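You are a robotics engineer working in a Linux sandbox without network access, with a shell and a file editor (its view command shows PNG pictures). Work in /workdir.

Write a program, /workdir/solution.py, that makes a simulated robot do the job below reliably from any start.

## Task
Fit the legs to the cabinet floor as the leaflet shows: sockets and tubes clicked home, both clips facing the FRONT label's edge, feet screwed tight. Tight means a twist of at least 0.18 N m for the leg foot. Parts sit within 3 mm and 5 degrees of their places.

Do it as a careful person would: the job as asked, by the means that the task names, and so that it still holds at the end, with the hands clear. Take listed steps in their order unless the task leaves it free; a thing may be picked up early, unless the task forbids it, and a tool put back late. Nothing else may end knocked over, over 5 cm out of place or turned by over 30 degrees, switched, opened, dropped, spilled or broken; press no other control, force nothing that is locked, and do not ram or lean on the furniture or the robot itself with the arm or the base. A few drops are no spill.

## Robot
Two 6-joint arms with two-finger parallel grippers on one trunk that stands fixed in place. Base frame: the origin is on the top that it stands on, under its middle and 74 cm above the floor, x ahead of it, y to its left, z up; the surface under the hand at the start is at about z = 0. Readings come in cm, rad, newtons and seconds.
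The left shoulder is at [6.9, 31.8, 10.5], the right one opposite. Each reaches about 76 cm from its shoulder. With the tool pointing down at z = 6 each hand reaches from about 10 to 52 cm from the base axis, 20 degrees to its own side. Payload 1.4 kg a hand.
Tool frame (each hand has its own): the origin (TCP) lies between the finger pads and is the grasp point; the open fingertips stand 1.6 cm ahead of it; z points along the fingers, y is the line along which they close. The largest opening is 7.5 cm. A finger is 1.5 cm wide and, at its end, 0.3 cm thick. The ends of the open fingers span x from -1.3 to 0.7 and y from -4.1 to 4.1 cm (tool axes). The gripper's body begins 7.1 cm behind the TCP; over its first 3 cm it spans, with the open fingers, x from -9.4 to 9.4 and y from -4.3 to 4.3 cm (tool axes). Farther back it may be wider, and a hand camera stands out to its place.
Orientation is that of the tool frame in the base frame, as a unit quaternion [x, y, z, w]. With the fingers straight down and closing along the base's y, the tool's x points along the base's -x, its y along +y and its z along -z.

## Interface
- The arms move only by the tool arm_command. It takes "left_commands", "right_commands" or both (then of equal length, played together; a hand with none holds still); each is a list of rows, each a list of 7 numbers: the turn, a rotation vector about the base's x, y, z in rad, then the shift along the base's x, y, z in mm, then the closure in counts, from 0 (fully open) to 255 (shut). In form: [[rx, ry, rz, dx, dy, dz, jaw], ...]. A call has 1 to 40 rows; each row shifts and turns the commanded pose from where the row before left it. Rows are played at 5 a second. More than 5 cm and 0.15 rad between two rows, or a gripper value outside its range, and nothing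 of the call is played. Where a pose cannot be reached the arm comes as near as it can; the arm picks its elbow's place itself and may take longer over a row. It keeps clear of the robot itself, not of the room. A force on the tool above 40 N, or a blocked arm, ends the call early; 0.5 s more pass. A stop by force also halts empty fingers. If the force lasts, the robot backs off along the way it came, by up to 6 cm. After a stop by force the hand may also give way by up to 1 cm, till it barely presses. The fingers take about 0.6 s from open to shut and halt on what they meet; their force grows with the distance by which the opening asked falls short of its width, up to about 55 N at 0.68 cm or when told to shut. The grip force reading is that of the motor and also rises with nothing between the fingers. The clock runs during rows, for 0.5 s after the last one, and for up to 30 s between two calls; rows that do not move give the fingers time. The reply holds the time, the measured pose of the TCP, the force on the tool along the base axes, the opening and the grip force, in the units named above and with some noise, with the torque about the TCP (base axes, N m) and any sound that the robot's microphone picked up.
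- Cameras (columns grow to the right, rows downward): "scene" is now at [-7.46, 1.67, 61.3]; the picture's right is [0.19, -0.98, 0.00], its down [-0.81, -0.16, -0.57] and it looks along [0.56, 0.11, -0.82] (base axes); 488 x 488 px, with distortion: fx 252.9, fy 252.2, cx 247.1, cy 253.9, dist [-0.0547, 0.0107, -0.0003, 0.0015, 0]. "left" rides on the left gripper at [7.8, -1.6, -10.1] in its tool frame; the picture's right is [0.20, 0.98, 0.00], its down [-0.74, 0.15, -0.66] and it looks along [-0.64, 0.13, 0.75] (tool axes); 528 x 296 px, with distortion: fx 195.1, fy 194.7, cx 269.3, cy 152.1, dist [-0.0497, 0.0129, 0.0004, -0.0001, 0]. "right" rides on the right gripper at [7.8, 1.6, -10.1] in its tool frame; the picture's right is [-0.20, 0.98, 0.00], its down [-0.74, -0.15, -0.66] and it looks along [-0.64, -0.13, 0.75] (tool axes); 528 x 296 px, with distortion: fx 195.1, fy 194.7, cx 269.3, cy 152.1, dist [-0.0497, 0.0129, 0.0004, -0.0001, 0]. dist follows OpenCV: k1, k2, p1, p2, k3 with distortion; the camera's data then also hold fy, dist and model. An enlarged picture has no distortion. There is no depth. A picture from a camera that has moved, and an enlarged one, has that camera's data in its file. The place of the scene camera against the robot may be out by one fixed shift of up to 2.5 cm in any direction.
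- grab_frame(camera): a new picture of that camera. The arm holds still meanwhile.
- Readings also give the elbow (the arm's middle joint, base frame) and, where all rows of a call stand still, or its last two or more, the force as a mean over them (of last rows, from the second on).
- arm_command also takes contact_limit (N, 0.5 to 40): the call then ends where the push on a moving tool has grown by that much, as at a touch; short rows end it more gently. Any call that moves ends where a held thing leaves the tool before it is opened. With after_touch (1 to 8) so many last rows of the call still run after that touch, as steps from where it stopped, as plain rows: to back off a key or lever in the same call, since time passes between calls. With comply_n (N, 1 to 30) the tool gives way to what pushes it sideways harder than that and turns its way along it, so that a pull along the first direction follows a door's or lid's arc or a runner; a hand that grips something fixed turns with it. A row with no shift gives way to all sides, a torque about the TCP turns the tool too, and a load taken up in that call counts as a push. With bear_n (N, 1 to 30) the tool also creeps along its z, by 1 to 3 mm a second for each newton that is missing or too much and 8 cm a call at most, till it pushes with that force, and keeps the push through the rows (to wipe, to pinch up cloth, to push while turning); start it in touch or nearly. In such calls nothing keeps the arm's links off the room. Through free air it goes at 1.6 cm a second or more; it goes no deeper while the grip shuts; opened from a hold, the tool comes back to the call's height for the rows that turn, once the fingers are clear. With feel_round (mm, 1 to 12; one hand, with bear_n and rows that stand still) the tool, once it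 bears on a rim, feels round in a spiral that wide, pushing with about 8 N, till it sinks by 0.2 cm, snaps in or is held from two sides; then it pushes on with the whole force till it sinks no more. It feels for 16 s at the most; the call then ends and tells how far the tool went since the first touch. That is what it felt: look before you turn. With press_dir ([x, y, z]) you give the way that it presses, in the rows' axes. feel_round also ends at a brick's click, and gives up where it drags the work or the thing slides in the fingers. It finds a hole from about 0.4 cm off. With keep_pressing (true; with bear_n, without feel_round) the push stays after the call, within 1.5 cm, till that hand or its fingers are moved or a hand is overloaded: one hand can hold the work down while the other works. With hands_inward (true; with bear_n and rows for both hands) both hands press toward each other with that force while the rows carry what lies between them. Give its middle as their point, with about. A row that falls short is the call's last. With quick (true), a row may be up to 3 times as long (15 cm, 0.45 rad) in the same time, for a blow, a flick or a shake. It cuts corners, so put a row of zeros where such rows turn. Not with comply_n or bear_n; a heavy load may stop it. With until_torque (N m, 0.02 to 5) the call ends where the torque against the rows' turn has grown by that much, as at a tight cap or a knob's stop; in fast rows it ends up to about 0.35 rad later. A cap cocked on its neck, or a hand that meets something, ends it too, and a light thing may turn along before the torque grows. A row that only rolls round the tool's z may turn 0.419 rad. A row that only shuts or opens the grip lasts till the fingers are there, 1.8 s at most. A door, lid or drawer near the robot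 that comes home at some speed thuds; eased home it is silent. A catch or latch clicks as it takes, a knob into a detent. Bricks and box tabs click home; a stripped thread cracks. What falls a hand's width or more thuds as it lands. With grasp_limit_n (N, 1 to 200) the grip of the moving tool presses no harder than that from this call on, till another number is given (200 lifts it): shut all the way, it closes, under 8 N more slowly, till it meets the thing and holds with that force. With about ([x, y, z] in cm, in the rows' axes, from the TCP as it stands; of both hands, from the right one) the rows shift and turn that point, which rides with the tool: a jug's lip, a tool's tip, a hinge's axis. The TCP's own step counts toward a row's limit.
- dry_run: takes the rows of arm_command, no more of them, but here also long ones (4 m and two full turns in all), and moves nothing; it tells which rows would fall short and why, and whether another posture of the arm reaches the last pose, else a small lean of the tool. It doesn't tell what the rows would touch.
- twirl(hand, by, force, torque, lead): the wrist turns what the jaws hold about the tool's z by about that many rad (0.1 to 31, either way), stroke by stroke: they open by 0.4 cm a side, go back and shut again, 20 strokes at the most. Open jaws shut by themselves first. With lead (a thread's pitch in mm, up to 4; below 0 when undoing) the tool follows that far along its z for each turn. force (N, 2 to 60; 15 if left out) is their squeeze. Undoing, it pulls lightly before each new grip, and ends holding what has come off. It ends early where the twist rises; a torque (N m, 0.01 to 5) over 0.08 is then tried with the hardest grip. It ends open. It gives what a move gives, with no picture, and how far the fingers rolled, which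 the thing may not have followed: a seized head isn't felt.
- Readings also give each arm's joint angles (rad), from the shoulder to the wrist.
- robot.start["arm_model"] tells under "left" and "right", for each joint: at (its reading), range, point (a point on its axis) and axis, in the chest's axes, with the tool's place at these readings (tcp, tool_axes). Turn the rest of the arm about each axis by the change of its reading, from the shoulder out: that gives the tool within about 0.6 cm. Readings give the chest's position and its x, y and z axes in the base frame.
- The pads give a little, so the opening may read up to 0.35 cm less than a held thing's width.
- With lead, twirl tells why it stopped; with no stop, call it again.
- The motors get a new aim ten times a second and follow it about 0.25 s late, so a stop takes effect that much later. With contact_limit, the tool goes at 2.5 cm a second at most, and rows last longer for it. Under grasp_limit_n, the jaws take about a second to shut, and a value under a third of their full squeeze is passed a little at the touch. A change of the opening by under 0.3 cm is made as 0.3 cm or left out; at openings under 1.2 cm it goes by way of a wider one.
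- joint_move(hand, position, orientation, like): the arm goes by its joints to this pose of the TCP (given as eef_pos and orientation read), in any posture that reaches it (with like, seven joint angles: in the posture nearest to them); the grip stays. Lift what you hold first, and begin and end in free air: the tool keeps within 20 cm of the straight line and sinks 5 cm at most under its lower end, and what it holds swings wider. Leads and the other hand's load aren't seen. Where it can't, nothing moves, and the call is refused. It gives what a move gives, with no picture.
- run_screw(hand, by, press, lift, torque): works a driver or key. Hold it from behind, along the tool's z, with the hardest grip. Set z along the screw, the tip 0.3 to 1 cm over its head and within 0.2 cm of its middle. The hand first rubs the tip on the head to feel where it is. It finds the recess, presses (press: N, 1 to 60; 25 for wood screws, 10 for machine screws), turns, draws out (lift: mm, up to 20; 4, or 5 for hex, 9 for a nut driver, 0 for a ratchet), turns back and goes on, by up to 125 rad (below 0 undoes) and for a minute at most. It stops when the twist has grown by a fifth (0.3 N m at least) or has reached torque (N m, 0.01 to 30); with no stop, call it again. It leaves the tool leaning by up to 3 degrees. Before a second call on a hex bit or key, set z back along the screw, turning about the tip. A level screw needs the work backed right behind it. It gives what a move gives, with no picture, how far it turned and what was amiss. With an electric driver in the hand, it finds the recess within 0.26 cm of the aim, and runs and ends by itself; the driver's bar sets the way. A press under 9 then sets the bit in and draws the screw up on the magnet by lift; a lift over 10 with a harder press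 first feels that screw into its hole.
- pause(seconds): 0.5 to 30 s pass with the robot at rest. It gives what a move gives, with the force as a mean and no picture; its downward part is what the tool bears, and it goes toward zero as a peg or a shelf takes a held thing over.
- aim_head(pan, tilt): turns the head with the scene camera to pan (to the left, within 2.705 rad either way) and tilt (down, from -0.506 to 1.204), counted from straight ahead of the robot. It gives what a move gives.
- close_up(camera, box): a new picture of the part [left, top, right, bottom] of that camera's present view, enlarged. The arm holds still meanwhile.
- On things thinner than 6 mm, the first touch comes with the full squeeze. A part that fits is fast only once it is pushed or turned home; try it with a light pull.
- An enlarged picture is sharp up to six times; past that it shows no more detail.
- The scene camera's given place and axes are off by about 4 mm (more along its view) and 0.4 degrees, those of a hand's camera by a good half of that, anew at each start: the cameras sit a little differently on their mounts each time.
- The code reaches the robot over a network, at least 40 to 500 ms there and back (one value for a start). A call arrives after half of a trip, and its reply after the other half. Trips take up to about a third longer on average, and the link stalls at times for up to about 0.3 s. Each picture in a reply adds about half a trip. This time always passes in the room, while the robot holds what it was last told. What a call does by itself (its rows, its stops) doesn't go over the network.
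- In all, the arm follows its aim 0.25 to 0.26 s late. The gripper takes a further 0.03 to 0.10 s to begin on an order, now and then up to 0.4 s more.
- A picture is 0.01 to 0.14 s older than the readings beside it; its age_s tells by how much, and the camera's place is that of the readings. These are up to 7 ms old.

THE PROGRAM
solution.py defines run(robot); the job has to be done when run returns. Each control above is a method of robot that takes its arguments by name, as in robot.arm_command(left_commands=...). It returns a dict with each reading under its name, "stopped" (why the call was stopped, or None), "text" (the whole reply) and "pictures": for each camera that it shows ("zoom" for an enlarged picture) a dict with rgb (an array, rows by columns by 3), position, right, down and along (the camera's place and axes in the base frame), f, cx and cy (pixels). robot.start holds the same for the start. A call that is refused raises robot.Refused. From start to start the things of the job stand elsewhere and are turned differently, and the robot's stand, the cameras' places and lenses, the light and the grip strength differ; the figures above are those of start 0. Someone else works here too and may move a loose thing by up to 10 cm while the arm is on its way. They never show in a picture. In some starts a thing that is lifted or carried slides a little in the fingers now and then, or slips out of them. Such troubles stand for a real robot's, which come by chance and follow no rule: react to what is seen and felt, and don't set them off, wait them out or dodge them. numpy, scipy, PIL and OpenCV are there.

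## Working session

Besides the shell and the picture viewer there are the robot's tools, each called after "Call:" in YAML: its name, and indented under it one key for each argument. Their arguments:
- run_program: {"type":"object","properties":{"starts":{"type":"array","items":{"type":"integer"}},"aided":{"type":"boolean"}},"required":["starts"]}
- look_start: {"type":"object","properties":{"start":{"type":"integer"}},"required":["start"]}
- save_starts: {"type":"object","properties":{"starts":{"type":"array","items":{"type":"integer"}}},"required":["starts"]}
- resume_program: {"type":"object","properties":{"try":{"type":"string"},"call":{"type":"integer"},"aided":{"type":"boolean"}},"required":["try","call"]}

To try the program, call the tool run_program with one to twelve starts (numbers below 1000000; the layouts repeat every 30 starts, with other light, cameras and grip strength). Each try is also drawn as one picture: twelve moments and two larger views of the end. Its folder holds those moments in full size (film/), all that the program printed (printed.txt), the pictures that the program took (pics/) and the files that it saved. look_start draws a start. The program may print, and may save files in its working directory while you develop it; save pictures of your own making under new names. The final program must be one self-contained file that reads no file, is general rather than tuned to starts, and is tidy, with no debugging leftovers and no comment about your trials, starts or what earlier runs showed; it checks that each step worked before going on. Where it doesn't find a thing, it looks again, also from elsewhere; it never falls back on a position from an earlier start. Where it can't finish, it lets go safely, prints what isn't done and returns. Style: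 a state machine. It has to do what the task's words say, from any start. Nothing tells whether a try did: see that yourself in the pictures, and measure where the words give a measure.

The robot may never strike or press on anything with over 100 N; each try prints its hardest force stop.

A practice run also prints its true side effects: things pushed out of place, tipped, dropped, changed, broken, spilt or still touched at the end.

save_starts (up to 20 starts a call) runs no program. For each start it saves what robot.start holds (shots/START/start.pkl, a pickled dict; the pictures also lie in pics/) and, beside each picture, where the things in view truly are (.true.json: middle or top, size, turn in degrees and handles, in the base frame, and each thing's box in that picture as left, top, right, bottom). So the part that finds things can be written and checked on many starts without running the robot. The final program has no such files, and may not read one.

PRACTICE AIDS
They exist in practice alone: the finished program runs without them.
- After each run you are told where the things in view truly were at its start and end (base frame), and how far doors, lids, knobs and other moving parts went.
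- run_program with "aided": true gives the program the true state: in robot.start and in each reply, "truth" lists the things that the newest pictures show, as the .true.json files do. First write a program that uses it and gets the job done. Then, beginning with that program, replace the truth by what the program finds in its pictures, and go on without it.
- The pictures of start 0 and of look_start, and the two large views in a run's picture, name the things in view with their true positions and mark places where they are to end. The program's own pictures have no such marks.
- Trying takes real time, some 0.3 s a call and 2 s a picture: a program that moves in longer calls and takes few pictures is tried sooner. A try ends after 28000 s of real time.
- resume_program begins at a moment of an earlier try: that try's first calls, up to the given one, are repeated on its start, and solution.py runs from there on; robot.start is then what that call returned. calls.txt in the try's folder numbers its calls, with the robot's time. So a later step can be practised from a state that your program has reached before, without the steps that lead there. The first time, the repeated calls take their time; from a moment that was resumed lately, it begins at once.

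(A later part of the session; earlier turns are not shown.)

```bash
            (offsets, mount_error), arm = errors[camera], self.eyes.arms.get(camera)
            carrier = arm.kin.forward(told + offsets) @ arm.mount if arm else told.shifted(offsets[:3])
            error = board_in_camera @ board.inv() @ carrier @ small_motion(mount_error)
            term = weights @ np.r_[error.p, rotvec(error.R)]
            terms.append(term / (1 + term @ term / 30) ** 0.25)
        return np.concatenate(terms)

    def solve(self):
        self.state = least_squares(self.residuals, self.state, ftol=1e-3).x
        for camera, (offsets, mount_error) in self.unpack(self.state)[1].items():
            if camera == "scene":
                self.eyes.head_shift, self.eyes.head_error = offsets[:3], small_motion(mount_error)
            else:
                self.eyes.arms[camera].offsets, self.eyes.arms[camera].mount_error = offsets, small_motion(mount_error)
EOF
python3 - <<'EOF'
p='/workdir/src/i_plan.py'; s=open(p).read()
a=s.index('    def lifted('); b=s.index('    def route(')
s=s[:a]+'''    def lifted(self, q, height):
        """Joint angles that hold the tool so much higher, leaning outward as far as that takes."""
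        try:
            return self.arm.angles_for(self.arm.kin.forward(q).shifted(UP * height), 1.2) if height else q
        except Trouble:
            return q

'''+s[b:]
open(p,'w').write(s)
p='/workdir/src/e_parts.py'; s=open(p).read()
a=s.index('\n    def move(self, motion):'); b=s.index('\n\n# ---------------------------------------------------------------- the robot')
s=s[:a]+s[b:]
open(p,'w').write(s)
EOF
cat > src/j_eyes.py <<'EOF'

# ---------------------------------------------------------------- looking

LOCAL_SLACK = [0.6, 0.6, 0.6, 0.02, 0.02, 0.02]


class Eyes:
    """The three cameras. What a hand's camera finds is given in that arm's own reckoning of where it is."""

    def __init__(self, link, arms, world):
        self.link, self.arms, self.world = link, arms, world
        self.head_shift, self.head_error = np.zeros(3), Pose()
        self.wide = {camera: link.picture(camera) for camera in ("scene", *HANDS)}
        for side, arm in arms.items():
            told = Pose(Rotation.from_quat(arm.read("orientation")).as_matrix(), arm.read("eef_pos"))
            arm.mount = told.inv() @ self.wide[side].told

    def placed(self, camera, view):
        arm = self.arms.get(camera)
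        view.pose = arm.pose @ arm.mount @ arm.mount_error if arm else view.told.shifted(self.head_shift) @ self.head_error
        return view

    def look(self, camera):
        self.wide[camera] = self.placed(camera, self.link.picture(camera))
        return self.wide[camera]

    def zoom(self, camera, point, radius):
        wide = self.placed(camera, self.wide[camera])
        half = min(radius * wide.scale_at(point), wide.size.min() / 2 - 1)
        middle = np.clip(wide.project(point), half, wide.size - half)
        return self.placed(camera, self.link.picture(camera, [*(middle - half), *(middle + half)]))

    def face(self, point):
        """Turns the head toward a point and takes a picture."""
        x, y, z = point - self.wide["scene"].told.p * [1, 0, 1]
        self.link.call("aim_head", pan=math.atan2(y, x), tilt=min(1.2, math.atan2(-z, math.hypot(x, y))))
        return self.look("scene")

    def fingers(self, arm, margin=0.3):
        return Body(gripper_shape(arm.width, margin), arm.pose)

    def robot_bodies(self):
        return POLE + [body for arm in self.arms.values()
                       for body in (*arm_base(arm.kin), *arm_links(arm.kin, arm.angles), self.fingers(arm, 0.5))]

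    def screens(self, arm, point, without=None):
        """The fingers, and what stands near enough to the point to hide it from the hand's camera."""
        near = [body for body in self.world.bodies(without) if np.linalg.norm(body.middle - point) < 22 and body.shape.radius < 8]
        return [self.fingers(arm), *near]

    def part(self, arm, part, without=None):
        """Where a part that is expected under the hand is, and how well it matches."""
        view = self.zoom(arm.side, part.middle, part.shape.radius + 2.5)
        has_yaw = part.kind.has_yaw(part.pose)
        fit = Fit([view], [part], Pose(None, part.middle), flat_slack(1.5, 0.15 * has_yaw, 0.5, 0.015),
                  self.screens(arm, part.middle, without or part))
        fit.search(2 * view.scale_at(part.middle), [[0, 0, 0, 0, 0, yaw] for yaw in ([0, -0.15, 0.15] if has_yaw else [0])])
        return fit.motion @ part.pose, fit.match * (fit.count > 50)

    def parts(self, arm, kinds, around, without=None):
        """The parts in the hand's whole picture that are not known yet."""
        view = self.look(arm.side)
        finder = PartFinder(view, self.world, self.world.assembly() + self.world.furniture() + self.robot_bodies(), around)
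        for part in self.world.parts:
            if part is not without:
                finder.claim(part)
        return [part for part in finder.find(kinds, 10) if np.linalg.norm(part.middle - view.pose.p) < 50]

    def held(self, arm, kind, hold):
        """The held part's pose in the tool's frame."""
        part = Body(kind.shape, arm.pose @ hold)
        view, fingers = self.zoom(arm.side, part.middle, kind.shape.radius + 1.2), [self.fingers(arm, 0.15)]
        scale, skew = view.scale_at(part.middle), 0.02 if kind.round else 0.06
        fit = Fit([view], [part], arm.pose, [0.5, 0.3, 0.5, skew, 0.08, skew], fingers).search(0.7 * scale)
        if fit.match < 0.62:
            slid = Fit([view], [part], arm.pose, [1.5, 0.3, 1.5, skew, 0.3, 3 * skew], fingers)
            slid.search(2.2 * scale, [[0, 0, 0, 0, lean, 0] for lean in np.arange(-0.6, 0.61, 0.12)], count=6, reaches=(12, 8, 5, 3, 2))
            fit = slid if slid.match > fit.match + 0.04 else fit
        if fit.match < 0.4:
            raise Trouble(f"the {kind.name} in the {arm.side} hand cannot be made out")
        return arm.pose.inv() @ fit.motion @ part.pose

    def site(self, arm, point, screens=(), without=None):
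        """The motion that takes the board and its legs to where the hand sees them, or None."""
        views = [self.look(arm.side), self.zoom(arm.side, point, 6.5)]
        screens = [self.fingers(arm, 0.4), *screens, *self.world.parts]
        for reach, slack, yaws in ((12, LOCAL_SLACK, [0]), (70, flat_slack(4, 0.15, 0.6, 0.02), np.arange(-0.2, 0.21, 0.04))):
            fit = Fit(views, self.world.assembly(without), Pose(None, point), slack, screens)
            fit.search(reach, [[0, 0, 0, 0, 0, yaw] for yaw in yaws], count=2 if reach < 20 else 5, reaches=(6, 4, 3, 2))
            if fit.match > 0.6 and fit.count > 80:
                return fit.motion
        return None

    def seated(self, view, seat, site, screens):
        """How high over its home a seat's part is seen, how far it is turned, and how well it matches."""
        kind, home, best = seat.kind, site @ self.world.board @ seat.home, (0.0, 0.0, 0.0)
        screens = [body.moved(site) for body in self.world.assembly(seat)] + list(screens)
        for height, yaw in grid(np.unique([0, kind.loose / 2, kind.loose]), [0] if kind.round else [0, -0.2, 0.2, -0.45, 0.45]):
            fit = Fit([view], [Body(kind.shape, home)], home, [0.06, 0.06, 1.0, 0.01, 0.01, 0.5 * (not kind.round)], screens)
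            fit.state = np.array([0, 0, height, 0, 0, yaw])
            fit.refine((10, 6, 4, 3, 2))
            best = max(best, (fit.match * (fit.count > 25), fit.state[2], fit.state[5]))
        return best[1], best[2], best[0]
EOF
cat > src/k_job.py <<'EOF'

# ---------------------------------------------------------------- the job

MOST_SETBACKS, MOST_STEPS = 25, 400
PRESS_FORCES = (20, 28, 35, 41, 45)
THREAD_PITCH, TIGHT_TWIST = 0.3, 0.7
CLIP_TOLERANCE = math.radians(3)


class Job:
    """A state machine. Each state is a method that does one step, checks it, and returns the next state."""

    def __init__(self, robot):
        self.link, self.world = Link(robot), World()
        self.arms = {side: Arm(self.link, side) for side in HANDS}
        self.eyes = Eyes(self.link, self.arms, self.world)
        self.planner = Planner(self.world, self.arms)
        self.calibration = self.calibrated = self.wides = self.tiles = self.unseen = None
        self.arm = self.seat = self.part = self.take = self.stand = self.hold = self.goal = None
        self.setbacks = self.searches = 0

    def run(self, state):
        for _ in range(MOST_STEPS):
            try:
                state = state()
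            except Trouble as trouble:
                print(f"Setback: {trouble}")
                self.setbacks += 1
                state = self.recover if self.setbacks < MOST_SETBACKS else self.give_up
            if state is None:
                return
        self.give_up()

    # ---- moves that several states use

    def around(self, arm):
        if self.calibrated:
            return self.planner.around(arm)
        return self.planner.around(arm, floor=10.0, margin=3.0)

    def load(self):
        """Points on the held part, in the tool's frame, with the room that they need."""
        if self.hold is None:
            return None
        points = self.hold(self.part.shape.corners[::3])
        return np.c_[points, np.full(len(points), 0.5)]

    def park(self, arm):
        if not arm.is_near(arm.rest_angles) and not arm.is_near(STOWED_ANGLES):
            arm.follow(self.around(arm).route(arm.rest_angles, arm.width, self.load() if arm is self.arm else None))

    def stow(self, arm):
        """Folds an arm back, out of the head's sight."""
        if arm.is_near(STOWED_ANGLES):
            return
        if self.world.board:
            self.park(arm)
        else:
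            arm.follow(arm.rows_through([arm.angles, Surroundings(arm, []).lifted(arm.angles, 10)]))
        arm.move_joints(STOWED_ANGLES)
        if not arm.is_near(STOWED_ANGLES):
            raise Trouble(f"the {arm.side} arm did not fold back")

    def travel(self, arm, q, opening=None):
        for other in self.arms.values():
            if other is not arm:
                self.park(other)
        self.arm = arm
        if arm.is_near(STOWED_ANGLES):
            arm.move_joints(arm.rest_angles)
        arm.follow(self.around(arm).route(q, opening or arm.width, self.load()), opening)

    def let_go(self, rise=HOVER):
        """Opens the hand and draws it straight up."""
        arm = self.arm
        arm.set_opening(opening_for(arm.width), rows=3)
        self.hold = None
        arm.go_straight(arm.pose.shifted(UP * rise))

    def close_on(self, pose):
        """Comes down on the part at this pose and grips it."""
        arm, tool = self.arm, pose @ self.take.tool
        arm.go_straight(tool.shifted(UP * (HOVER - 0.8)), tool, step=1.6)
        if arm.settle(tool, 0.2, tries=2) > 0.6:
            raise Trouble(f"the {arm.side} hand did not get down to the {self.part.kind.name}")
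        arm.grip(self.take.width)
        self.hold = self.take.tool.inv()

    def sight_site(self, point, without=None):
        """Where the hand sees the board against where it is thought to be; None if it has moved, and is known anew."""
        held = [Body(self.part.shape, self.arm.pose @ self.hold)] if self.hold else []
        site = self.eyes.site(self.arm, point, held, without)
        if site is None:
            raise Trouble(f"the {self.arm.side} hand does not see the board where it was")
        if np.linalg.norm(site(point) - point) < 1.8:
            return site
        seen = site @ self.world.board
        self.world.board = upright([*seen.p[:2], BOARD_TOP], seen.yaw)
        return None

    def tool_at(self, target):
        """The tool's pose that has the held part at the target; a round part is not turned about its axis."""
        part = self.arm.pose @ self.hold
        if self.part.kind.round:
            target = Pose(turn_between(part.axis, target.axis) @ part.R, target.p)
        return target @ self.hold.inv()

    def height_over(self, tool):
        return (self.arm.pose.p - tool.p)[2]

    # ---- states: finding out where things are

    def find_board(self):
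        wides = []
        for y in (self.world.board.p[1] if self.world.board else 0, 40, -40):
            wides.append(self.eyes.face(np.array([30, y, 0])))
            guess = guess_board(map_of(wides, BOARD_TOP))
            if guess:
                return guess
        raise Trouble("the cabinet floor is not in sight")

    def refit_board(self, guess):
        view = self.eyes.zoom("scene", guess.p, 25)
        screens = self.eyes.robot_bodies()
        fit = Fit([view], [body.moved(guess @ self.world.board.inv()) for body in self.world.assembly()], guess, flat_slack(2, 0.05), screens)
        if fit.search(25).match < 0.55:
            raise Trouble("the cabinet floor cannot be made out")
        self.world.board = fit.motion @ guess

    def survey(self):
        for arm in self.arms.values():
            self.stow(arm)
        guess = self.find_board()
        if self.calibrated:
            self.refit_board(guess)
        else:
            self.calibration = Calibration(self.eyes, guess)
            self.calibration.solve()
            self.calibration.add("scene", self.eyes.wide["scene"])
            if not self.calibration.add("scene", self.eyes.zoom("scene", guess.p, 25)):
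                raise Trouble("the cabinet floor cannot be made out")
        self.wides, self.tiles = [], []
        for y in guess.p[1] + np.array([42, 12, -18, -48]):
            self.wides.append(self.eyes.face(np.array([28, y, 0])))
            self.tiles += [(spot, self.eyes.zoom("scene", spot, 25)) for spot in grid([15, 48], [y], [2])]
        self.unseen = self.eyes.robot_bodies()
        return self.take_stock if self.calibrated else self.calibrate

    def locate_leaflet(self):
        """Finds the leaflet; where none is seen, the room behind the board is kept clear all the same."""
        board = self.world.board
        found = (find_leaflet(self.eyes.placed("scene", self.wides[k]), board) for k in (1, 2))
        self.world.leaflet = next(filter(None, found), upright([board.p[0] + 16, board.p[1], 0]))

    def calibrate(self):
        for view in self.wides:
            self.calibration.add("scene", view, self.unseen)
        self.world.board = self.calibration.board
        self.locate_leaflet()
        for arm in self.arms.values():
            sightings = 0
            for q in self.planner.calibration_tour(arm, self.around(arm)):
                self.travel(arm, q, FULL_OPENING)
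                sightings += self.calibration.add(arm.side, self.eyes.look(arm.side), [self.eyes.fingers(arm, 0.4)])
                self.world.board = self.calibration.board
            if sightings < 4:
                raise Trouble(f"the {arm.side} hand saw the cabinet floor only {sightings} times")
        self.calibrated = True
        return self.take_stock

    def take_stock(self):
        world, robot = self.world, self.unseen
        self.locate_leaflet()
        world.holder = find_holder([self.eyes.placed("scene", view) for view in self.wides])
        world.parts = []
        for spot, view in self.tiles:
            finder = PartFinder(self.eyes.placed("scene", view), world, world.assembly() + world.furniture() + robot, spot)
            for part in world.parts:
                if part.score > 0.62:
                    finder.claim(part)
            world.parts = merged(world, world.parts + finder.find(KINDS))
        self.unseen = Unseen(world)
        self.unseen.strike(self.wides[1].pose.p, robot)
        self.searches = 0
        return self.choose

    def search(self):
        """Looks with a hand's camera where missing parts may be."""
        self.searches += 1
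        arm, q = self.planner.next_outlook(self.unseen, self.arm)
        self.travel(arm, q, FULL_OPENING)
        camera = self.eyes.placed(arm.side, self.eyes.wide[arm.side]).pose
        kinds = [kind for kind in KINDS if self.world.missing(kind) > 0]
        found = self.eyes.parts(arm, kinds, camera.p + 32 * camera.axis)
        self.world.parts = merged(self.world, self.world.parts + found)
        self.unseen.strike(camera.p, self.eyes.robot_bodies(), camera)
        return self.choose

    def choose(self):
        world = self.world
        self.seat = seat = next((seat for seat in world.seats if seat.state != "fast"), None)
        if seat is None:
            return self.inspect
        if seat.state == "loose":
            return self.screw if seat.kind is FOOT else self.regrip
        at_hand = [part for part in world.parts if part.kind is seat.kind]
        if any(world.missing(kind) > 0 for kind in KINDS) and self.searches < (4 if at_hand else 14):
            return self.search
        if not at_hand:
            raise Trouble(f"no {seat.kind.name} is in sight")
        if self.part not in at_hand:
            self.part = self.planner.choose_part(seat)
        self.take, self.stand = self.planner.plan_pick(self.part, seat)
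        return self.pick

    # ---- states: handling a part

    def pick(self):
        arm, part, world = self.take.arm, self.part, self.world
        self.travel(arm, arm.angles_for((part.pose @ self.take.tool).shifted(UP * HOVER)), self.take.opening)
        seen, match = self.eyes.part(arm, part)
        if match < 0.62:
            for other in self.eyes.parts(arm, [part.kind], part.middle, without=part):
                pose, other_match = self.eyes.part(arm, other, without=part)
                if other_match > match + 0.04:
                    seen, match = pose, other_match
        if match < 0.45:
            world.parts.remove(part)
            raise Trouble(f"the {part.kind.name} is no longer at {part.middle.round(1)}")
        change = seen @ part.pose.inv()
        if np.linalg.norm(change(part.middle) - part.middle) > 1.6 or np.linalg.norm(rotvec(change.R)) > 0.25:
            part.pose = seen
            return self.choose
        self.close_on(seen)
        world.parts.remove(part)
        arm.go_straight(arm.pose.shifted(UP * HOVER))
        return self.carry

    def carry(self):
        arm, part, width = self.arm, self.part, self.take.width
        tool = self.planner.plan_put(arm, part, self.hold, width, None if self.stand else self.seat, self.stand)
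        if tool is None:
            tool, self.stand = self.planner.plan_set_down(arm, part, self.hold, width, self.seat)
        self.travel(arm, arm.angles_for(tool.shifted(UP * (3.0 if self.stand else part.kind.depth + 2))))
        return self.set_down if self.stand else self.align

    def hold_has_changed(self):
        """Measures the hold anew, and tells whether the part has slid so far that the plan for it is void."""
        if not self.arm.holds(self.take.width):
            raise Trouble(f"the {self.part.kind.name} has left the {self.arm.side} hand")
        before, self.hold = self.hold, self.eyes.held(self.arm, self.part.kind, self.hold)
        change = self.hold @ before.inv()
        return np.linalg.norm(change.p) > 1.2 or np.linalg.norm(rotvec(change.R)) > 0.15

    def set_down(self):
        arm, part = self.arm, self.part
        if self.hold_has_changed():
            return self.carry
        site = self.eyes.site(arm, self.stand.p, [Body(part.shape, arm.pose @ self.hold)])
        usable = site and np.linalg.norm(site(self.stand.p) - self.stand.p) < 1.5
        tool = self.tool_at(site @ self.stand if usable else self.stand)
        arm.go_straight(tool.shifted(UP * 0.9), step=1.2)
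        for depth in (0.4, 0.9, 1.4):
            arm.bear(arm.straight_path(tool.shifted(-UP * depth), step=0.5), 1.0)
            if self.height_over(tool) > 0.25 - depth:
                break
        arm.exert(arm.angles, 0.0)
        part.pose, self.stand = self.stand, None
        self.world.parts.append(part)
        self.let_go()
        return self.choose

    def align(self):
        """Brings the held part just over its seat, by what the hand's camera sees of both."""
        arm, kind = self.arm, self.part.kind
        for look in range(5):
            home = self.world.board @ self.seat.home
            site = None if self.hold_has_changed() else self.sight_site(home(UP * kind.depth))
            if site is None:
                return self.carry
            self.goal = self.tool_at(site @ home)
            part, target = arm.pose @ self.hold, self.goal @ self.hold
            if look and np.linalg.norm((part.p - target.p)[:2]) < 0.1 + 0.04 * look and angle_between(part.axis, target.axis) < 0.04:
                return self.insert
            above = self.goal.shifted(UP * (kind.depth + 0.6))
            arm.go_straight(above, step=1.0)
            arm.settle(above, 0.08, tries=3)
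        raise Trouble(f"the {kind.name} could not be brought over its seat")

    def sink_to(self, height):
        """Lets the held part down to this height over its home; where it catches, feels round for the way in."""
        arm, tool = self.arm, self.goal.shifted(UP * height)
        arm.bear(arm.straight_path(tool, step=0.7), 3.0)
        for radius, push in ((0.2, 5.0), (0.4, 7.0)):
            if self.height_over(tool) > 0.38:
                circle = [tool.shifted(radius * turn_about(UP, angle) @ AHEAD) for angle in np.arange(0, 7, 0.7)]
                arm.bear([arm.angles_for(pose) for pose in circle + [tool]], push)
        return self.height_over(tool) <= 0.38

    def insert(self):
        arm, seat, kind = self.arm, self.seat, self.part.kind
        self.link.sounds.clear()
        heights = [kind.depth - 0.9] * (kind.depth - kind.loose > 1) + [kind.loose - 0.1]
        if not all(self.sink_to(height) for height in heights) or not arm.holds(self.take.width):
            raise Trouble(f"{seat} did not go in")
        seat.state = "loose"
        if kind is CLIP:
            return self.set_clip
        if kind is not FOOT and can_press(arm, self.goal, spare=0.04):
            return self.press
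        arm.exert(arm.angles, 0.0)
        self.let_go()
        return self.choose

    def regrip(self):
        """Takes a part anew where it sits, to push it home or to turn it."""
        seat = self.seat
        self.part = Part(seat.kind, self.world.board @ seat.pose)
        self.take = self.planner.plan_regrip(seat, self.part.pose)
        arm = self.take.arm
        self.travel(arm, arm.angles_for((self.part.pose @ self.take.tool).shifted(UP * HOVER)), self.take.opening)
        site = self.sight_site(self.part.middle, without=seat)
        if site is None:
            return self.regrip
        height, yaw, match = self.sight_seated(site)
        home = site @ self.world.board @ seat.home
        self.close_on(home @ upright(UP * height, yaw))
        self.goal = home @ self.take.tool
        self.link.sounds.clear()
        return self.set_clip if seat.kind is CLIP else self.press

    def sight_seated(self, site):
        seat, arm = self.seat, self.arm
        middle = (site @ self.world.board @ seat.pose)(seat.kind.shape.middle)
        view = self.eyes.zoom(arm.side, middle, seat.kind.shape.radius + 1.5)
        height, yaw, match = self.eyes.seated(view, seat, site, [self.eyes.fingers(arm)])
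        if match < 0.4:
            seat.state = "empty"
            raise Trouble(f"{seat} is not in its seat")
        return height, yaw, match

    def press(self):
        """Pushes a socket or a tube down, harder and harder, till it clicks."""
        arm, q = self.arm, self.arm.angles_for(self.goal)
        for force in PRESS_FORCES:
            if self.link.heard_snap() or arm.exert(q, force)["stopped"]:
                break
        arm.exert(q, 0.0)
        self.let_go()
        if not self.link.heard_snap():
            raise Trouble(f"{self.seat} did not click")
        self.seat.state = "fast"
        return self.choose

    def set_clip(self):
        """Seats the clip on the tube's collar, facing the front, and looks at it."""
        arm, seat = self.arm, self.seat
        arm.bear(arm.straight_path(self.goal), 6.0)
        arm.exert(arm.angles, 0.0)
        self.let_go(CLIP.depth + 1.5)
        site = self.sight_site((self.world.board @ seat.home).p, without=seat) or Pose()
        height, seat.yaw, _ = self.sight_seated(site)
        if abs(seat.yaw) < CLIP_TOLERANCE and height < 0.2:
            seat.state = "fast"
        return self.choose

    def screw(self):
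        """Turns a foot down, stroke by stroke, till it stops; tightens it, and looks whether it is down."""
        seat, grip = self.seat, FOOT.grips[0]
        arm, lean, first, last = self.planner.plan_strokes(seat)
        centre = (self.world.board @ seat.home)(UP * grip.height)
        above = self.around(arm).lifted(arm.angles_for(Pose(tool_turn(first, lean), centre + UP * FOOT.loose)), 4.0)
        self.travel(arm, above, FULL_OPENING)
        site = self.sight_site(centre, without=seat)
        if site is None:
            return self.screw
        height = self.sight_seated(site)[0]

        def stroke(start, end, sink):
            shares = eased(math.ceil(abs(end - start) / 0.135 + 2))
            tools = site @ Pose(tool_turn(start + shares * (end - start), lean), centre + np.outer(max(height, 0) - shares * sink, UP))
            return [arm.angles_for(tools[k]) for k in range(len(shares))]

        start = site @ Pose(tool_turn(first, lean), centre + UP * height)
        arm.go_straight(start.shifted(UP * 2.5), start)
        sink, tight = THREAD_PITCH * (first - last) / (2 * np.pi), False
        while height > -0.4:
            arm.grip(grip.width, 18)
            if arm.bear(stroke(first, last, sink), 3.0, until_torque=0.25)["stopped"]:
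                tight = self.tighten()
                break
            height -= sink
            arm.set_opening(7.0, rows=2)
            arm.follow(stroke(last, first, 0.0))
        arm.set_opening(FULL_OPENING, rows=2)
        arm.follow(arm.rows_through([arm.angles, self.around(arm).lifted(arm.angles, 4.0)], step=2.0))
        site = self.sight_site(centre, without=seat) or Pose()
        if not tight or self.sight_seated(site)[0] > 0.17:
            raise Trouble(f"{seat} is not tight yet")
        seat.state = "fast"
        return self.choose

    def tighten(self):
        """Twists the foot with the hardest grip, and tells whether it stood that without turning on."""
        arm = self.arm
        arm.grip(FOOT.grips[0].width)
        for _ in range(4):
            before = arm.pose
            arm.exert(arm.angles, 10.0, TIGHT_TWIST)
            if abs(rotvec(arm.pose.R @ before.R.T)[2]) < 0.02 and abs(arm.read("moment")[2]) > 0.6 * TIGHT_TWIST:
                return True
        return False

    # ---- states: ending and mending

    def inspect(self):
        """With the hands clear, looks at each leg's foot and clip."""
        world = self.world
        for arm in self.arms.values():
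            self.park(arm)
        self.refit_board(self.find_board())
        robot = self.eyes.robot_bodies()
        for leg, hole in enumerate(world.board(HOLES)):
            view = self.eyes.zoom("scene", hole + UP * 6, 8)
            site = Fit([view], world.assembly(), Pose(None, hole), LOCAL_SLACK, robot).search(15).motion
            for seat in world.seats:
                if seat.leg == leg and seat.kind in (CLIP, FOOT):
                    height, seat.yaw, match = self.eyes.seated(view, seat, site, robot)
                    if match > 0.45 and (height > 0.3 or abs(seat.yaw) > 1.5 * CLIP_TOLERANCE):
                        seat.state = "loose"
        if any(seat.state != "fast" for seat in world.seats):
            return self.choose
        print("Done: all four legs are fitted.")
        return None

    def recover(self):
        """Gets the hand clear after a setback. A part that is still held is carried on; else everything is looked at anew."""
        arm = self.arm
        if arm is None:
            return self.survey
        if self.hold and arm.holds(self.take.width) and self.seat.state == "empty":
            arm.follow(arm.rows_through([arm.angles, self.around(arm).lifted(arm.angles, self.part.kind.depth + 2)], step=2.0))
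            self.refit_board(self.find_board())
            return self.carry
        self.hold = None
        if not arm.is_near(STOWED_ANGLES):
            arm.set_opening(max(arm.width, opening_for(self.take.width) if self.take else 0), rows=2)
            arm.follow(arm.rows_through([arm.angles, self.around(arm).lifted(arm.angles, HOVER)], step=2.0))
        return self.survey

    def give_up(self):
        try:
            if self.hold and self.seat.state == "empty" and self.arm.holds(self.take.width):
                tool, _ = self.planner.plan_set_down(self.arm, self.part, self.hold, self.take.width, self.seat)
                self.travel(self.arm, self.arm.angles_for(tool.shifted(UP * 3)))
                self.arm.go_straight(tool, step=0.7)
            if self.arm and self.arm.jaw > 250:
                self.let_go()
            for arm in self.arms.values() if self.world.board else ():
                self.park(arm)
        except Trouble as trouble:
            print(f"The hands could not be cleared: {trouble}")
        print("Not done: " + ", ".join(str(seat) for seat in self.world.seats if seat.state != "fast") + ".")
EOF
cat > src/z_run.py <<'EOF'


def run(robot):
    job = Job(robot)
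    job.run(job.survey)
EOF
python3 - <<'EOF'
p='/workdir/src/i_plan.py'; s=open(p).read()
s=s.replace('''def can_press(arm, tools):
    return (press_levers(arm, tools) < 10.5) & (-tools.axis[..., 2] > math.cos(0.53))''','''def can_press(arm, tools, spare=0.0):
    return (press_levers(arm, tools) < 10.5 + 25 * spare) & (-tools.axis[..., 2] > math.cos(0.53 + spare))''')
s=s.replace('''    def plan_regrip(self, seat, pose):''','''    def plan_set_down(self, arm, part, hold, width, seat):
        """The tool's pose and the stand, to set a held part down where the rest is easiest."""
        for count in (1, 2, 3):
            stands, _, values = self.stand_values(part, seat, part.kind.postures[:count])
            for k in np.argsort(values):
                tool = self.plan_put(arm, part, hold, width, stand=stands[k]) if values[k] < NO_WAY or count == 3 else None
                if tool:
                    return tool, stands[k]
        raise Trouble(f"there is no place to set the {part.kind.name} down")

    def plan_regrip(self, seat, pose):''')
s=s.replace('''        return arm, lean, first + sweep, first

''','''        return arm, lean, first + sweep, first

    def calibration_tour(self, arm, around, count=6):
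        """Postures, as unlike as can be, in which the hand's camera sees most of the board."""
        q, cameras = outlooks(arm)
        seen = in_sight(cameras, self.world.board(grid([-11, -4, 4, 11], np.linspace(-18, 18, 6), [0])), 45).mean(1)
        q = q[seen > min(0.7, 0.8 * seen.max())]
        q = q[around.clearance(q, FULL_OPENING) > 0.5]
        if len(q) < count:
            raise Trouble(f"the {arm.side} hand cannot look at the cabinet floor")
        scaled, chosen = q * [2, 2, 2, 1, 1, 0.6], [np.argmin(np.abs(q - np.median(q, 0)).sum(1))]
        while len(chosen) < count:
            chosen.append(np.argmax(np.linalg.norm(scaled[:, None] - scaled[chosen], axis=2).min(1)))
        return q[chosen[:1] + sorted(chosen[1:], key=lambda k: q[k, 5])]

    def next_outlook(self, unseen, busy_arm):
        """The arm and the posture from which a hand's camera sees most of what has not been seen."""
        options = []
        for arm in self.arms.values():
            q, cameras = outlooks(arm)
            gains = in_sight(cameras, unseen.spots, 36) @ unseen.weights * (1.0 if arm is busy_arm else 0.8)
            best = np.argsort(-gains)[:150]
            for k in best[self.around(arm, floor=10.0).clearance(q[best], FULL_OPENING) > 0.5][:40]:
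                screens = arm_base(arm.kin) + arm_links(arm.kin, q[k])[:1]
                options.append((unseen.weights @ unseen.seen_from(cameras.p[k], screens, cameras[k]) * (1.0 if arm is busy_arm else 0.8), arm, q[k]))
        if not options:
            raise Trouble("no hand can look further")
        return max(options, key=lambda option: option[0])[1:]


class Unseen:
    """Spots on the table, each weighted by how likely it is that a part there has been overlooked."""

    def __init__(self, world):
        self.world = world
        spots = grid(np.arange(-2, 64, 4.0), world.board.p[1] + np.arange(-60, 56, 4.0), [3.0])
        self.spots = spots[Body(LEAFLET, world.leaflet).gap(spots) > 1]
        self.weights = np.ones(len(self.spots))

    def seen_from(self, eye, screens, camera=None):
        """Which spots, with the room for a part round them, are in full view."""
        around = (self.spots[:, None] + grid([-2, 2], [-2, 2], [0])).reshape(-1, 3)
        seen = unhidden(eye, around, self.world.bodies() + list(screens)).reshape(-1, 4).all(1)
        return seen & in_sight(camera, self.spots, 36) if camera else seen

    def strike(self, eye, screens, camera=None):
        self.weights[self.seen_from(eye, screens, camera)] *= 0.04
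        if camera:
            self.weights[in_sight(camera, self.spots, 36)] *= 0.6
        for body in screens + self.world.bodies():
            self.weights[body.gap(self.spots) < 0.5] = 0

''')
open(p,'w').write(s)
p='/workdir/src/e_parts.py'; s=open(p).read()
s=s.replace('''        self.kind, self.leg, self.state = kind, leg, "empty"''','''        self.kind, self.leg, self.state, self.yaw = kind, leg, "empty", 0.0''')
s=s.replace('''        return self.home.shifted(UP * self.kind.loose * (self.state != "fast"))''','''        return self.home @ upright(UP * self.kind.loose * (self.state != "fast"), self.yaw * (self.state == "loose"))''')
open(p,'w').write(s)
EOF
cat > tools/dev.py <<'EOF'


# ================= development wrapper (not part of the final program)
import pickle, time, builtins, os, io, traceback
np.set_printoptions(precision=2, suppress=True, linewidth=200)
_logf = open('log.txt', 'w', buffering=1)
def print(*a, **k): builtins.print(*a, file=_logf, **k)
_G = globals(); _N = [0]; _J = [None]; _STATE = ['']
def _t(): return _J[0].link.readings['t'] if _J[0] else 0
def _names():
    d = {id(v): k for k, v in _G.items() if isinstance(v, (type, Kind, Shape)) and not k.startswith('_') and getattr(v, '__module__', None) == Pose.__module__}
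    d.update({id(k.shape): n + '.shape' for n, k in _G.items() if isinstance(k, Kind) and not n.startswith('_')}); return d
class _P(pickle.Pickler):
    def persistent_id(s, o): return 'robot' if o is s.robot else s.names.get(id(o))
class _U(pickle.Unpickler):
    def persistent_load(s, n): return s.robot if n == 'robot' else eval(n, _G)
def _dump(obj, name):
    with open(name, 'wb') as f:
        p = _P(f); p.robot = _J[0].link.robot; p.names = _names(); p.dispatch_table = {View: lambda v: (object.__new__, (View,), {k: x for k, x in v.__dict__.items() if k in ('rgb', 'size', 'told', 'pose', 'focal', 'centre', 'dist')})} if False else {}
        p.dump(obj)
View.__getstate__ = lambda v: {k: x for k, x in v.__dict__.items() if k in ('rgb', 'size', 'told', 'pose', 'focal', 'centre', 'dist')}
_call = Link.call
def _c(self, control, **kw):
    _N[0] += 1; r = _call(self, control, **kw)
    if control not in ('grab_frame', 'close_up'):
        extra = [l for l in r['text'].split('\n') if l and not l.startswith(('left_', 'right_', 'chest', 'head pan', 't:', 'right joints', 'left joints', 'taken'))]
        if extra or r['stopped']: print('      ~', _N[0], r['t'], control, r['stopped'], ' | '.join(extra)[:260])
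    return r
Link.call = _c
def _fs(f): return 'm%.2f n%d %s' % (f.match, f.count, (f.state * [10, 10, 10, 57.3, 57.3, 57.3]).round(1))
_FITS = []
_refine = Fit.refine
def _r(self, *a, **k):
    if self not in _FITS: _FITS.append(self)
    del _FITS[:-12]
    return _refine(self, *a, **k)
Fit.refine = _r
_K = [0]
def _shot(f, tag):
    _K[0] += 1; ims = []
    for v in f.views:
        im = (255 * (v.rgb[..., ::-1] / 255.) ** 0.7).astype(np.uint8); p, d = seen_edges(v, [b.moved(f.motion) for b in f.bodies], f.screens, 4)
        for u in np.round(v.project(p)).astype(int): im[u[1], u[0]] = (0, 0, 255)
        ims.append(im)
    cv2.imwrite('f%03d_%s.png' % (_K[0], tag), np.hstack(ims)); return 'f%03d' % _K[0]
def _wrap(cls, name):
    fn = getattr(cls, name)
    def w(self, *a, **k):
        _FITS.clear(); fits = _FITS
        try: return fn(self, *a, **k)
        finally:
            if fits:
                f = max(fits, key=lambda f: f.match); print('    ', name, _fs(f), '(%d)' % len(fits), _shot(f, name))
    setattr(cls, name, w)
for _n in ('part', 'held', 'site', 'seated'): _wrap(Eyes, _n)
_wrap(Calibration, 'add')
def _after(cls, name, say):
    fn = getattr(cls, name)
    def w(self, *a, **k):
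        r = fn(self, *a, **k); print('    ', name, say(self, r, *a)); return r
    setattr(cls, name, w)
def _ft(a): return 'F%s M%s w%s' % (a.read('ft_force'), a.read('moment'), a.width)
def _err(a, P): return np.r_[(a.pose.p - P.p) * 10, np.degrees(rotvec(a.pose.R @ P.R.T))].round(1)
_after(Arm, 'exert', lambda a, r, q, *x: '%s %s %s' % (x, _err(a, a.kin.forward(q)), _ft(a)))
_after(Arm, 'bear', lambda a, r, path, *x: '%s %s %s' % (x, _err(a, a.kin.forward(path[-1])), _ft(a)))
_after(Arm, 'settle', lambda a, r, g, *x: _err(a, g))
_after(Arm, 'grip', lambda a, r, *x: _ft(a))
def _tilt(P): return round(math.degrees(math.acos(np.clip(-P.axis[2], -1, 1))))
def _state(name):
    fn = getattr(Job, name)
    def w(self):
        _J[0] = self; c0 = time.process_time()
        if name not in ('choose',): _dump((name, self), 's%04d.pkl' % _N[0]) if name in ('pick', 'screw', 'regrip', 'inspect', 'take_stock', 'recover', 'survey') or True else 0
        info = ''
        if name == 'pick': info = '%s %s at %s tilt %d grasp %d w%.1f tool %d stand %s' % (self.take.arm.side, self.seat, self.part.middle.round(1), 180 - _tilt(self.part.pose), _tilt(self.take.tool), self.take.width, _tilt(self.part.pose @ self.take.tool), self.stand and self.stand.p)
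        if name in ('screw', 'regrip'): info = str(self.seat)
        if name != 'choose': print('[%d] t=%.0f %s %s' % (_N[0], _t(), name.upper(), info))
        r = fn(self)
        if name in ('take_stock', 'search'):
            w_ = self.world; print('     board', w_.board.p, round(w_.board.yaw, 3), 'leaflet', w_.leaflet.p, 'holder', w_.holder and w_.holder.p)
            print('     ', [(p.kind.name, *p.middle[:2].round(1).tolist(), 180 - _tilt(p.pose), round(float(p.score), 2)) for p in w_.parts], 'cpu %.1f' % (time.process_time() - c0))
        if name == 'take_stock': self.wides = self.tiles = None
        if name == 'calibrate':
            for a in self.arms.values(): print('     ', a.side, np.degrees(a.offsets), a.mount_error.p)
            print('      head', self.eyes.head_shift, 'rms', np.sqrt(np.mean(self.calibration.residuals(self.calibration.state)[39:] ** 2)).round(2))
        if STOP and STOP(self, name): return None
        return r
    w.__name__ = name; setattr(Job, name, w)
for _n in 'survey calibrate take_stock search choose pick carry set_down align insert regrip press set_clip screw inspect recover give_up'.split(): _state(_n)
RESUME = STOP = None
def run(robot):
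    try:
        if RESUME:
            u = _U(open('/workdir/runs/' + RESUME, 'rb')); u.robot = robot; name, job = u.load(); _N[0] = int(RESUME[-8:-4])
            job.link.readings.update(robot.start); job.run(getattr(job, name))
        else:
            job = Job(robot); job.run(job.survey)
        print('END t=%.0f setbacks %d cpu %.0f' % (_t(), job.setbacks, time.process_time()))
        builtins.print('t=%.0f setbacks %d fast %d' % (_t(), job.setbacks, sum(s.state == 'fast' for s in job.world.seats)))
    except Exception:
        print(traceback.format_exc()); builtins.print(traceback.format_exc()[-400:])
EOF
cat > tools/mk.sh <<'EOF'
#!/bin/bash
# mk.sh ['python lines'] : dev build;  mk.sh final : clean build
cd /workdir
if [ "$1" = final ]; then cat src/[a-z]_*.py > solution.py; else (cat src/[a-y]_*.py tools/dev.py; echo "$1") > solution.py; fi
python3 -c "import ast;ast.parse(open('solution.py').read())"
EOF
tools/mk.sh "STOP=lambda j,n: n=='press'"; cd tools; python3 tplan.py 1; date
```

```text
socket 1248 52 0.07
tube 2328 97 0.14
clip 531 531 0.12
foot 1440 60 0.06
1 [ 32. -19.] 11s rows 453
     L20/20>20 | L0/0>0 | R10/10>10 | R0/0>0
     R28/28>28 | R10/10>10 | R10/10>10 | R10/10>10
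     L20/20>20 | L0/0>0@12,12 R0/0>0
     R36/36>36 sR18:2.5 | R10/10>10 sR0:4.2 | R28/28>28 sR0:4.2 | R10/10>10 sR0:4.3
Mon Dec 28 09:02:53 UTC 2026
```

Call:
run_program:
  starts: [1]

```text
start 1: the program ran to its end; ended at 58 s after 54 calls; force stops 0; side effects: none; picture: runs/018_start1/film.png
truly, at the start (base frame, cm): cabinet floor middle [32.0, -19.0, 1.1], turned -90.0 degrees; toe kick clip middle [42.4, 10.3, 0.9], turned 61.0 degrees; toe kick clip middle [53.5, 19.7, 0.9], turned -142.0 degrees; leg socket middle [15.9, 11.9, 1.9], turned 129.0 degrees; leg tube middle [24.1, -47.1, 4.4], turned -77.0 degrees; leg foot middle [18.2, -64.0, 2.3], turned 167.0 degrees; leg socket middle [19.9, 23.3, 1.9], turned -104.0 degrees; leg tube middle [32.4, -45.6, 4.4], turned -110.0 degrees; leg foot middle [38.6, -73.5, 2.3], turned 11.0 degrees; leg socket middle [27.1, 9.1, 1.9], turned -85.0 degrees; leg tube middle [39.5, -47.2, 4.4], turned -90.0 degrees; leg foot middle [57.5, -56.6, 2.3], turned -163.0 degrees; leg socket middle [30.2, 21.9, 1.9], turned -117.0 degrees; leg tube middle [51.8, -45.4, 4.4], turned -80.0 degrees; leg foot middle [8.7, -44.2, 2.3], turned -53.0 degrees; foot holder middle [34.5, -58.5, 1.1], turned -90.0 degrees
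truly, at the end (base frame, cm): cabinet floor middle [32.0, -19.0, 1.1], turned -90.0 degrees; toe kick clip middle [42.4, 10.3, 0.9], turned 61.0 degrees; toe kick clip middle [53.5, 19.7, 0.9], turned -142.0 degrees; leg socket middle [15.9, 11.9, 1.9], turned 129.0 degrees; leg tube middle [24.1, -47.1, 4.4], turned -77.0 degrees; leg foot middle [18.2, -64.0, 2.3], turned 167.0 degrees; leg socket middle [19.9, 23.3, 1.9], turned -104.0 degrees; leg tube middle [32.4, -45.6, 4.4], turned -110.0 degrees; leg foot middle [38.6, -73.5, 2.3], turned 11.0 degrees; leg socket middle [27.1, 9.1, 1.9], turned -85.0 degrees; leg tube middle [39.5, -47.2, 4.4], turned -90.0 degrees; leg foot middle [57.5, -56.6, 2.3], turned -163.0 degrees; leg socket middle [30.2, 21.9, 1.9], turned -117.0 degrees; leg tube middle [51.8, -45.4, 4.4], turned -80.0 degrees; leg foot middle [8.7, -44.2, 2.3], turned -53.0 degrees; foot holder middle [34.5, -58.5, 1.1], turned -90.0 degrees
t=57 setbacks 25 fast 0
```

```bash
cd /workdir; ls; ls runs/018_start1 | head -30; head -c 5000 runs/018_start1/log.txt; wc -l src/*.py
```

```text
exp
old
pics
runs
shots
solution.py
src
start0
tools
view
calls.txt
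film
film.png
log.txt
pics
printed.txt
s0003.pkl
s0006.pkl
s0008.pkl
s0010.pkl
s0012.pkl
s0014.pkl
s0016.pkl
s0018.pkl
s0020.pkl
s0022.pkl
s0024.pkl
s0026.pkl
s0028.pkl
s0030.pkl
s0032.pkl
s0034.pkl
s0036.pkl
s0038.pkl
s0040.pkl
s0042.pkl
s0044.pkl
s0046.pkl
s0048.pkl
s0050.pkl
[3] t=0 SURVEY 
Setback: joint_move was refused: it found no way there; nothing moved
[6] t=5 RECOVER 
[6] t=5 SURVEY 
Setback: joint_move was refused: it found no way there; nothing moved
[8] t=7 RECOVER 
[8] t=7 SURVEY 
Setback: joint_move was refused: it found no way there; nothing moved
[10] t=10 RECOVER 
[10] t=10 SURVEY 
Setback: joint_move was refused: it found no way there; nothing moved
[12] t=12 RECOVER 
[12] t=12 SURVEY 
Setback: joint_move was refused: it found no way there; nothing moved
[14] t=15 RECOVER 
[14] t=15 SURVEY 
Setback: joint_move was refused: it found no way there; nothing moved
[16] t=18 RECOVER 
[16] t=18 SURVEY 
Setback: joint_move was refused: it found no way there; nothing moved
[18] t=20 RECOVER 
[18] t=20 SURVEY 
Setback: joint_move was refused: it found no way there; nothing moved
[20] t=22 RECOVER 
[20] t=22 SURVEY 
Setback: joint_move was refused: it found no way there; nothing moved
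[22] t=24 RECOVER 
[22] t=24 SURVEY 
Setback: joint_move was refused: it found no way there; nothing moved
[24] t=26 RECOVER 
[24] t=26 SURVEY 
Setback: joint_move was refused: it found no way there; nothing moved
[26] t=28 RECOVER 
[26] t=28 SURVEY 
Setback: joint_move was refused: it found no way there; nothing moved
[28] t=30 RECOVER 
[28] t=30 SURVEY 
Setback: joint_move was refused: it found no way there; nothing moved
[30] t=32 RECOVER 
[30] t=32 SURVEY 
Setback: joint_move was refused: it found no way there; nothing moved
[32] t=34 RECOVER 
[32] t=34 SURVEY 
Setback: joint_move was refused: it found no way there; nothing moved
[34] t=36 RECOVER 
[34] t=36 SURVEY 
Setback: joint_move was refused: it found no way there; nothing moved
[36] t=39 RECOVER 
[36] t=39 SURVEY 
Setback: joint_move was refused: it found no way there; nothing moved
[38] t=41 RECOVER 
[38] t=41 SURVEY 
Setback: joint_move was refused: it found no way there; nothing moved
[40] t=43 RECOVER 
[40] t=43 SURVEY 
Setback: joint_move was refused: it found no way there; nothing moved
[42] t=45 RECOVER 
[42] t=45 SURVEY 
Setback: joint_move was refused: it found no way there; nothing moved
[44] t=47 RECOVER 
[44] t=47 SURVEY 
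Setback: joint_move was refused: it found no way there; nothing moved
[46] t=49 RECOVER 
[46] t=49 SURVEY 
Setback: joint_move was refused: it found no way there; nothing moved
[48] t=51 RECOVER 
[48] t=51 SURVEY 
Setback: joint_move was refused: it found no way there; nothing moved
[50] t=53 RECOVER 
[50] t=53 SURVEY 
Setback: joint_move was refused: it found no way there; nothing moved
[52] t=55 RECOVER 
[52] t=55 SURVEY 
Setback: joint_move was refused: it found no way there; nothing moved
[54] t=57 GIVE_UP 
Not done: the back left socket, the front left socket, the back right socket, the front right socket, the back left tube, the front left tube, the back right tube, the front right tube, the front left clip, the front right clip, the back left foot, the front left foot, the back right foot, the front right foot.
END t=57 setbacks 25 cpu 1
   108 src/a_head.py
    71 src/b_kin.py
    96 src/c_view.py
   282 src/d_shape.py
   157 src/e_parts.py
   212 src/f_arm.py
    56 src/g_calib.py
   195 src/h_find.py
   386 src/i_plan.py
   103 src/j_eyes.py
   463 src/k_job.py
     5 src/z_run.py
  2134 total
```

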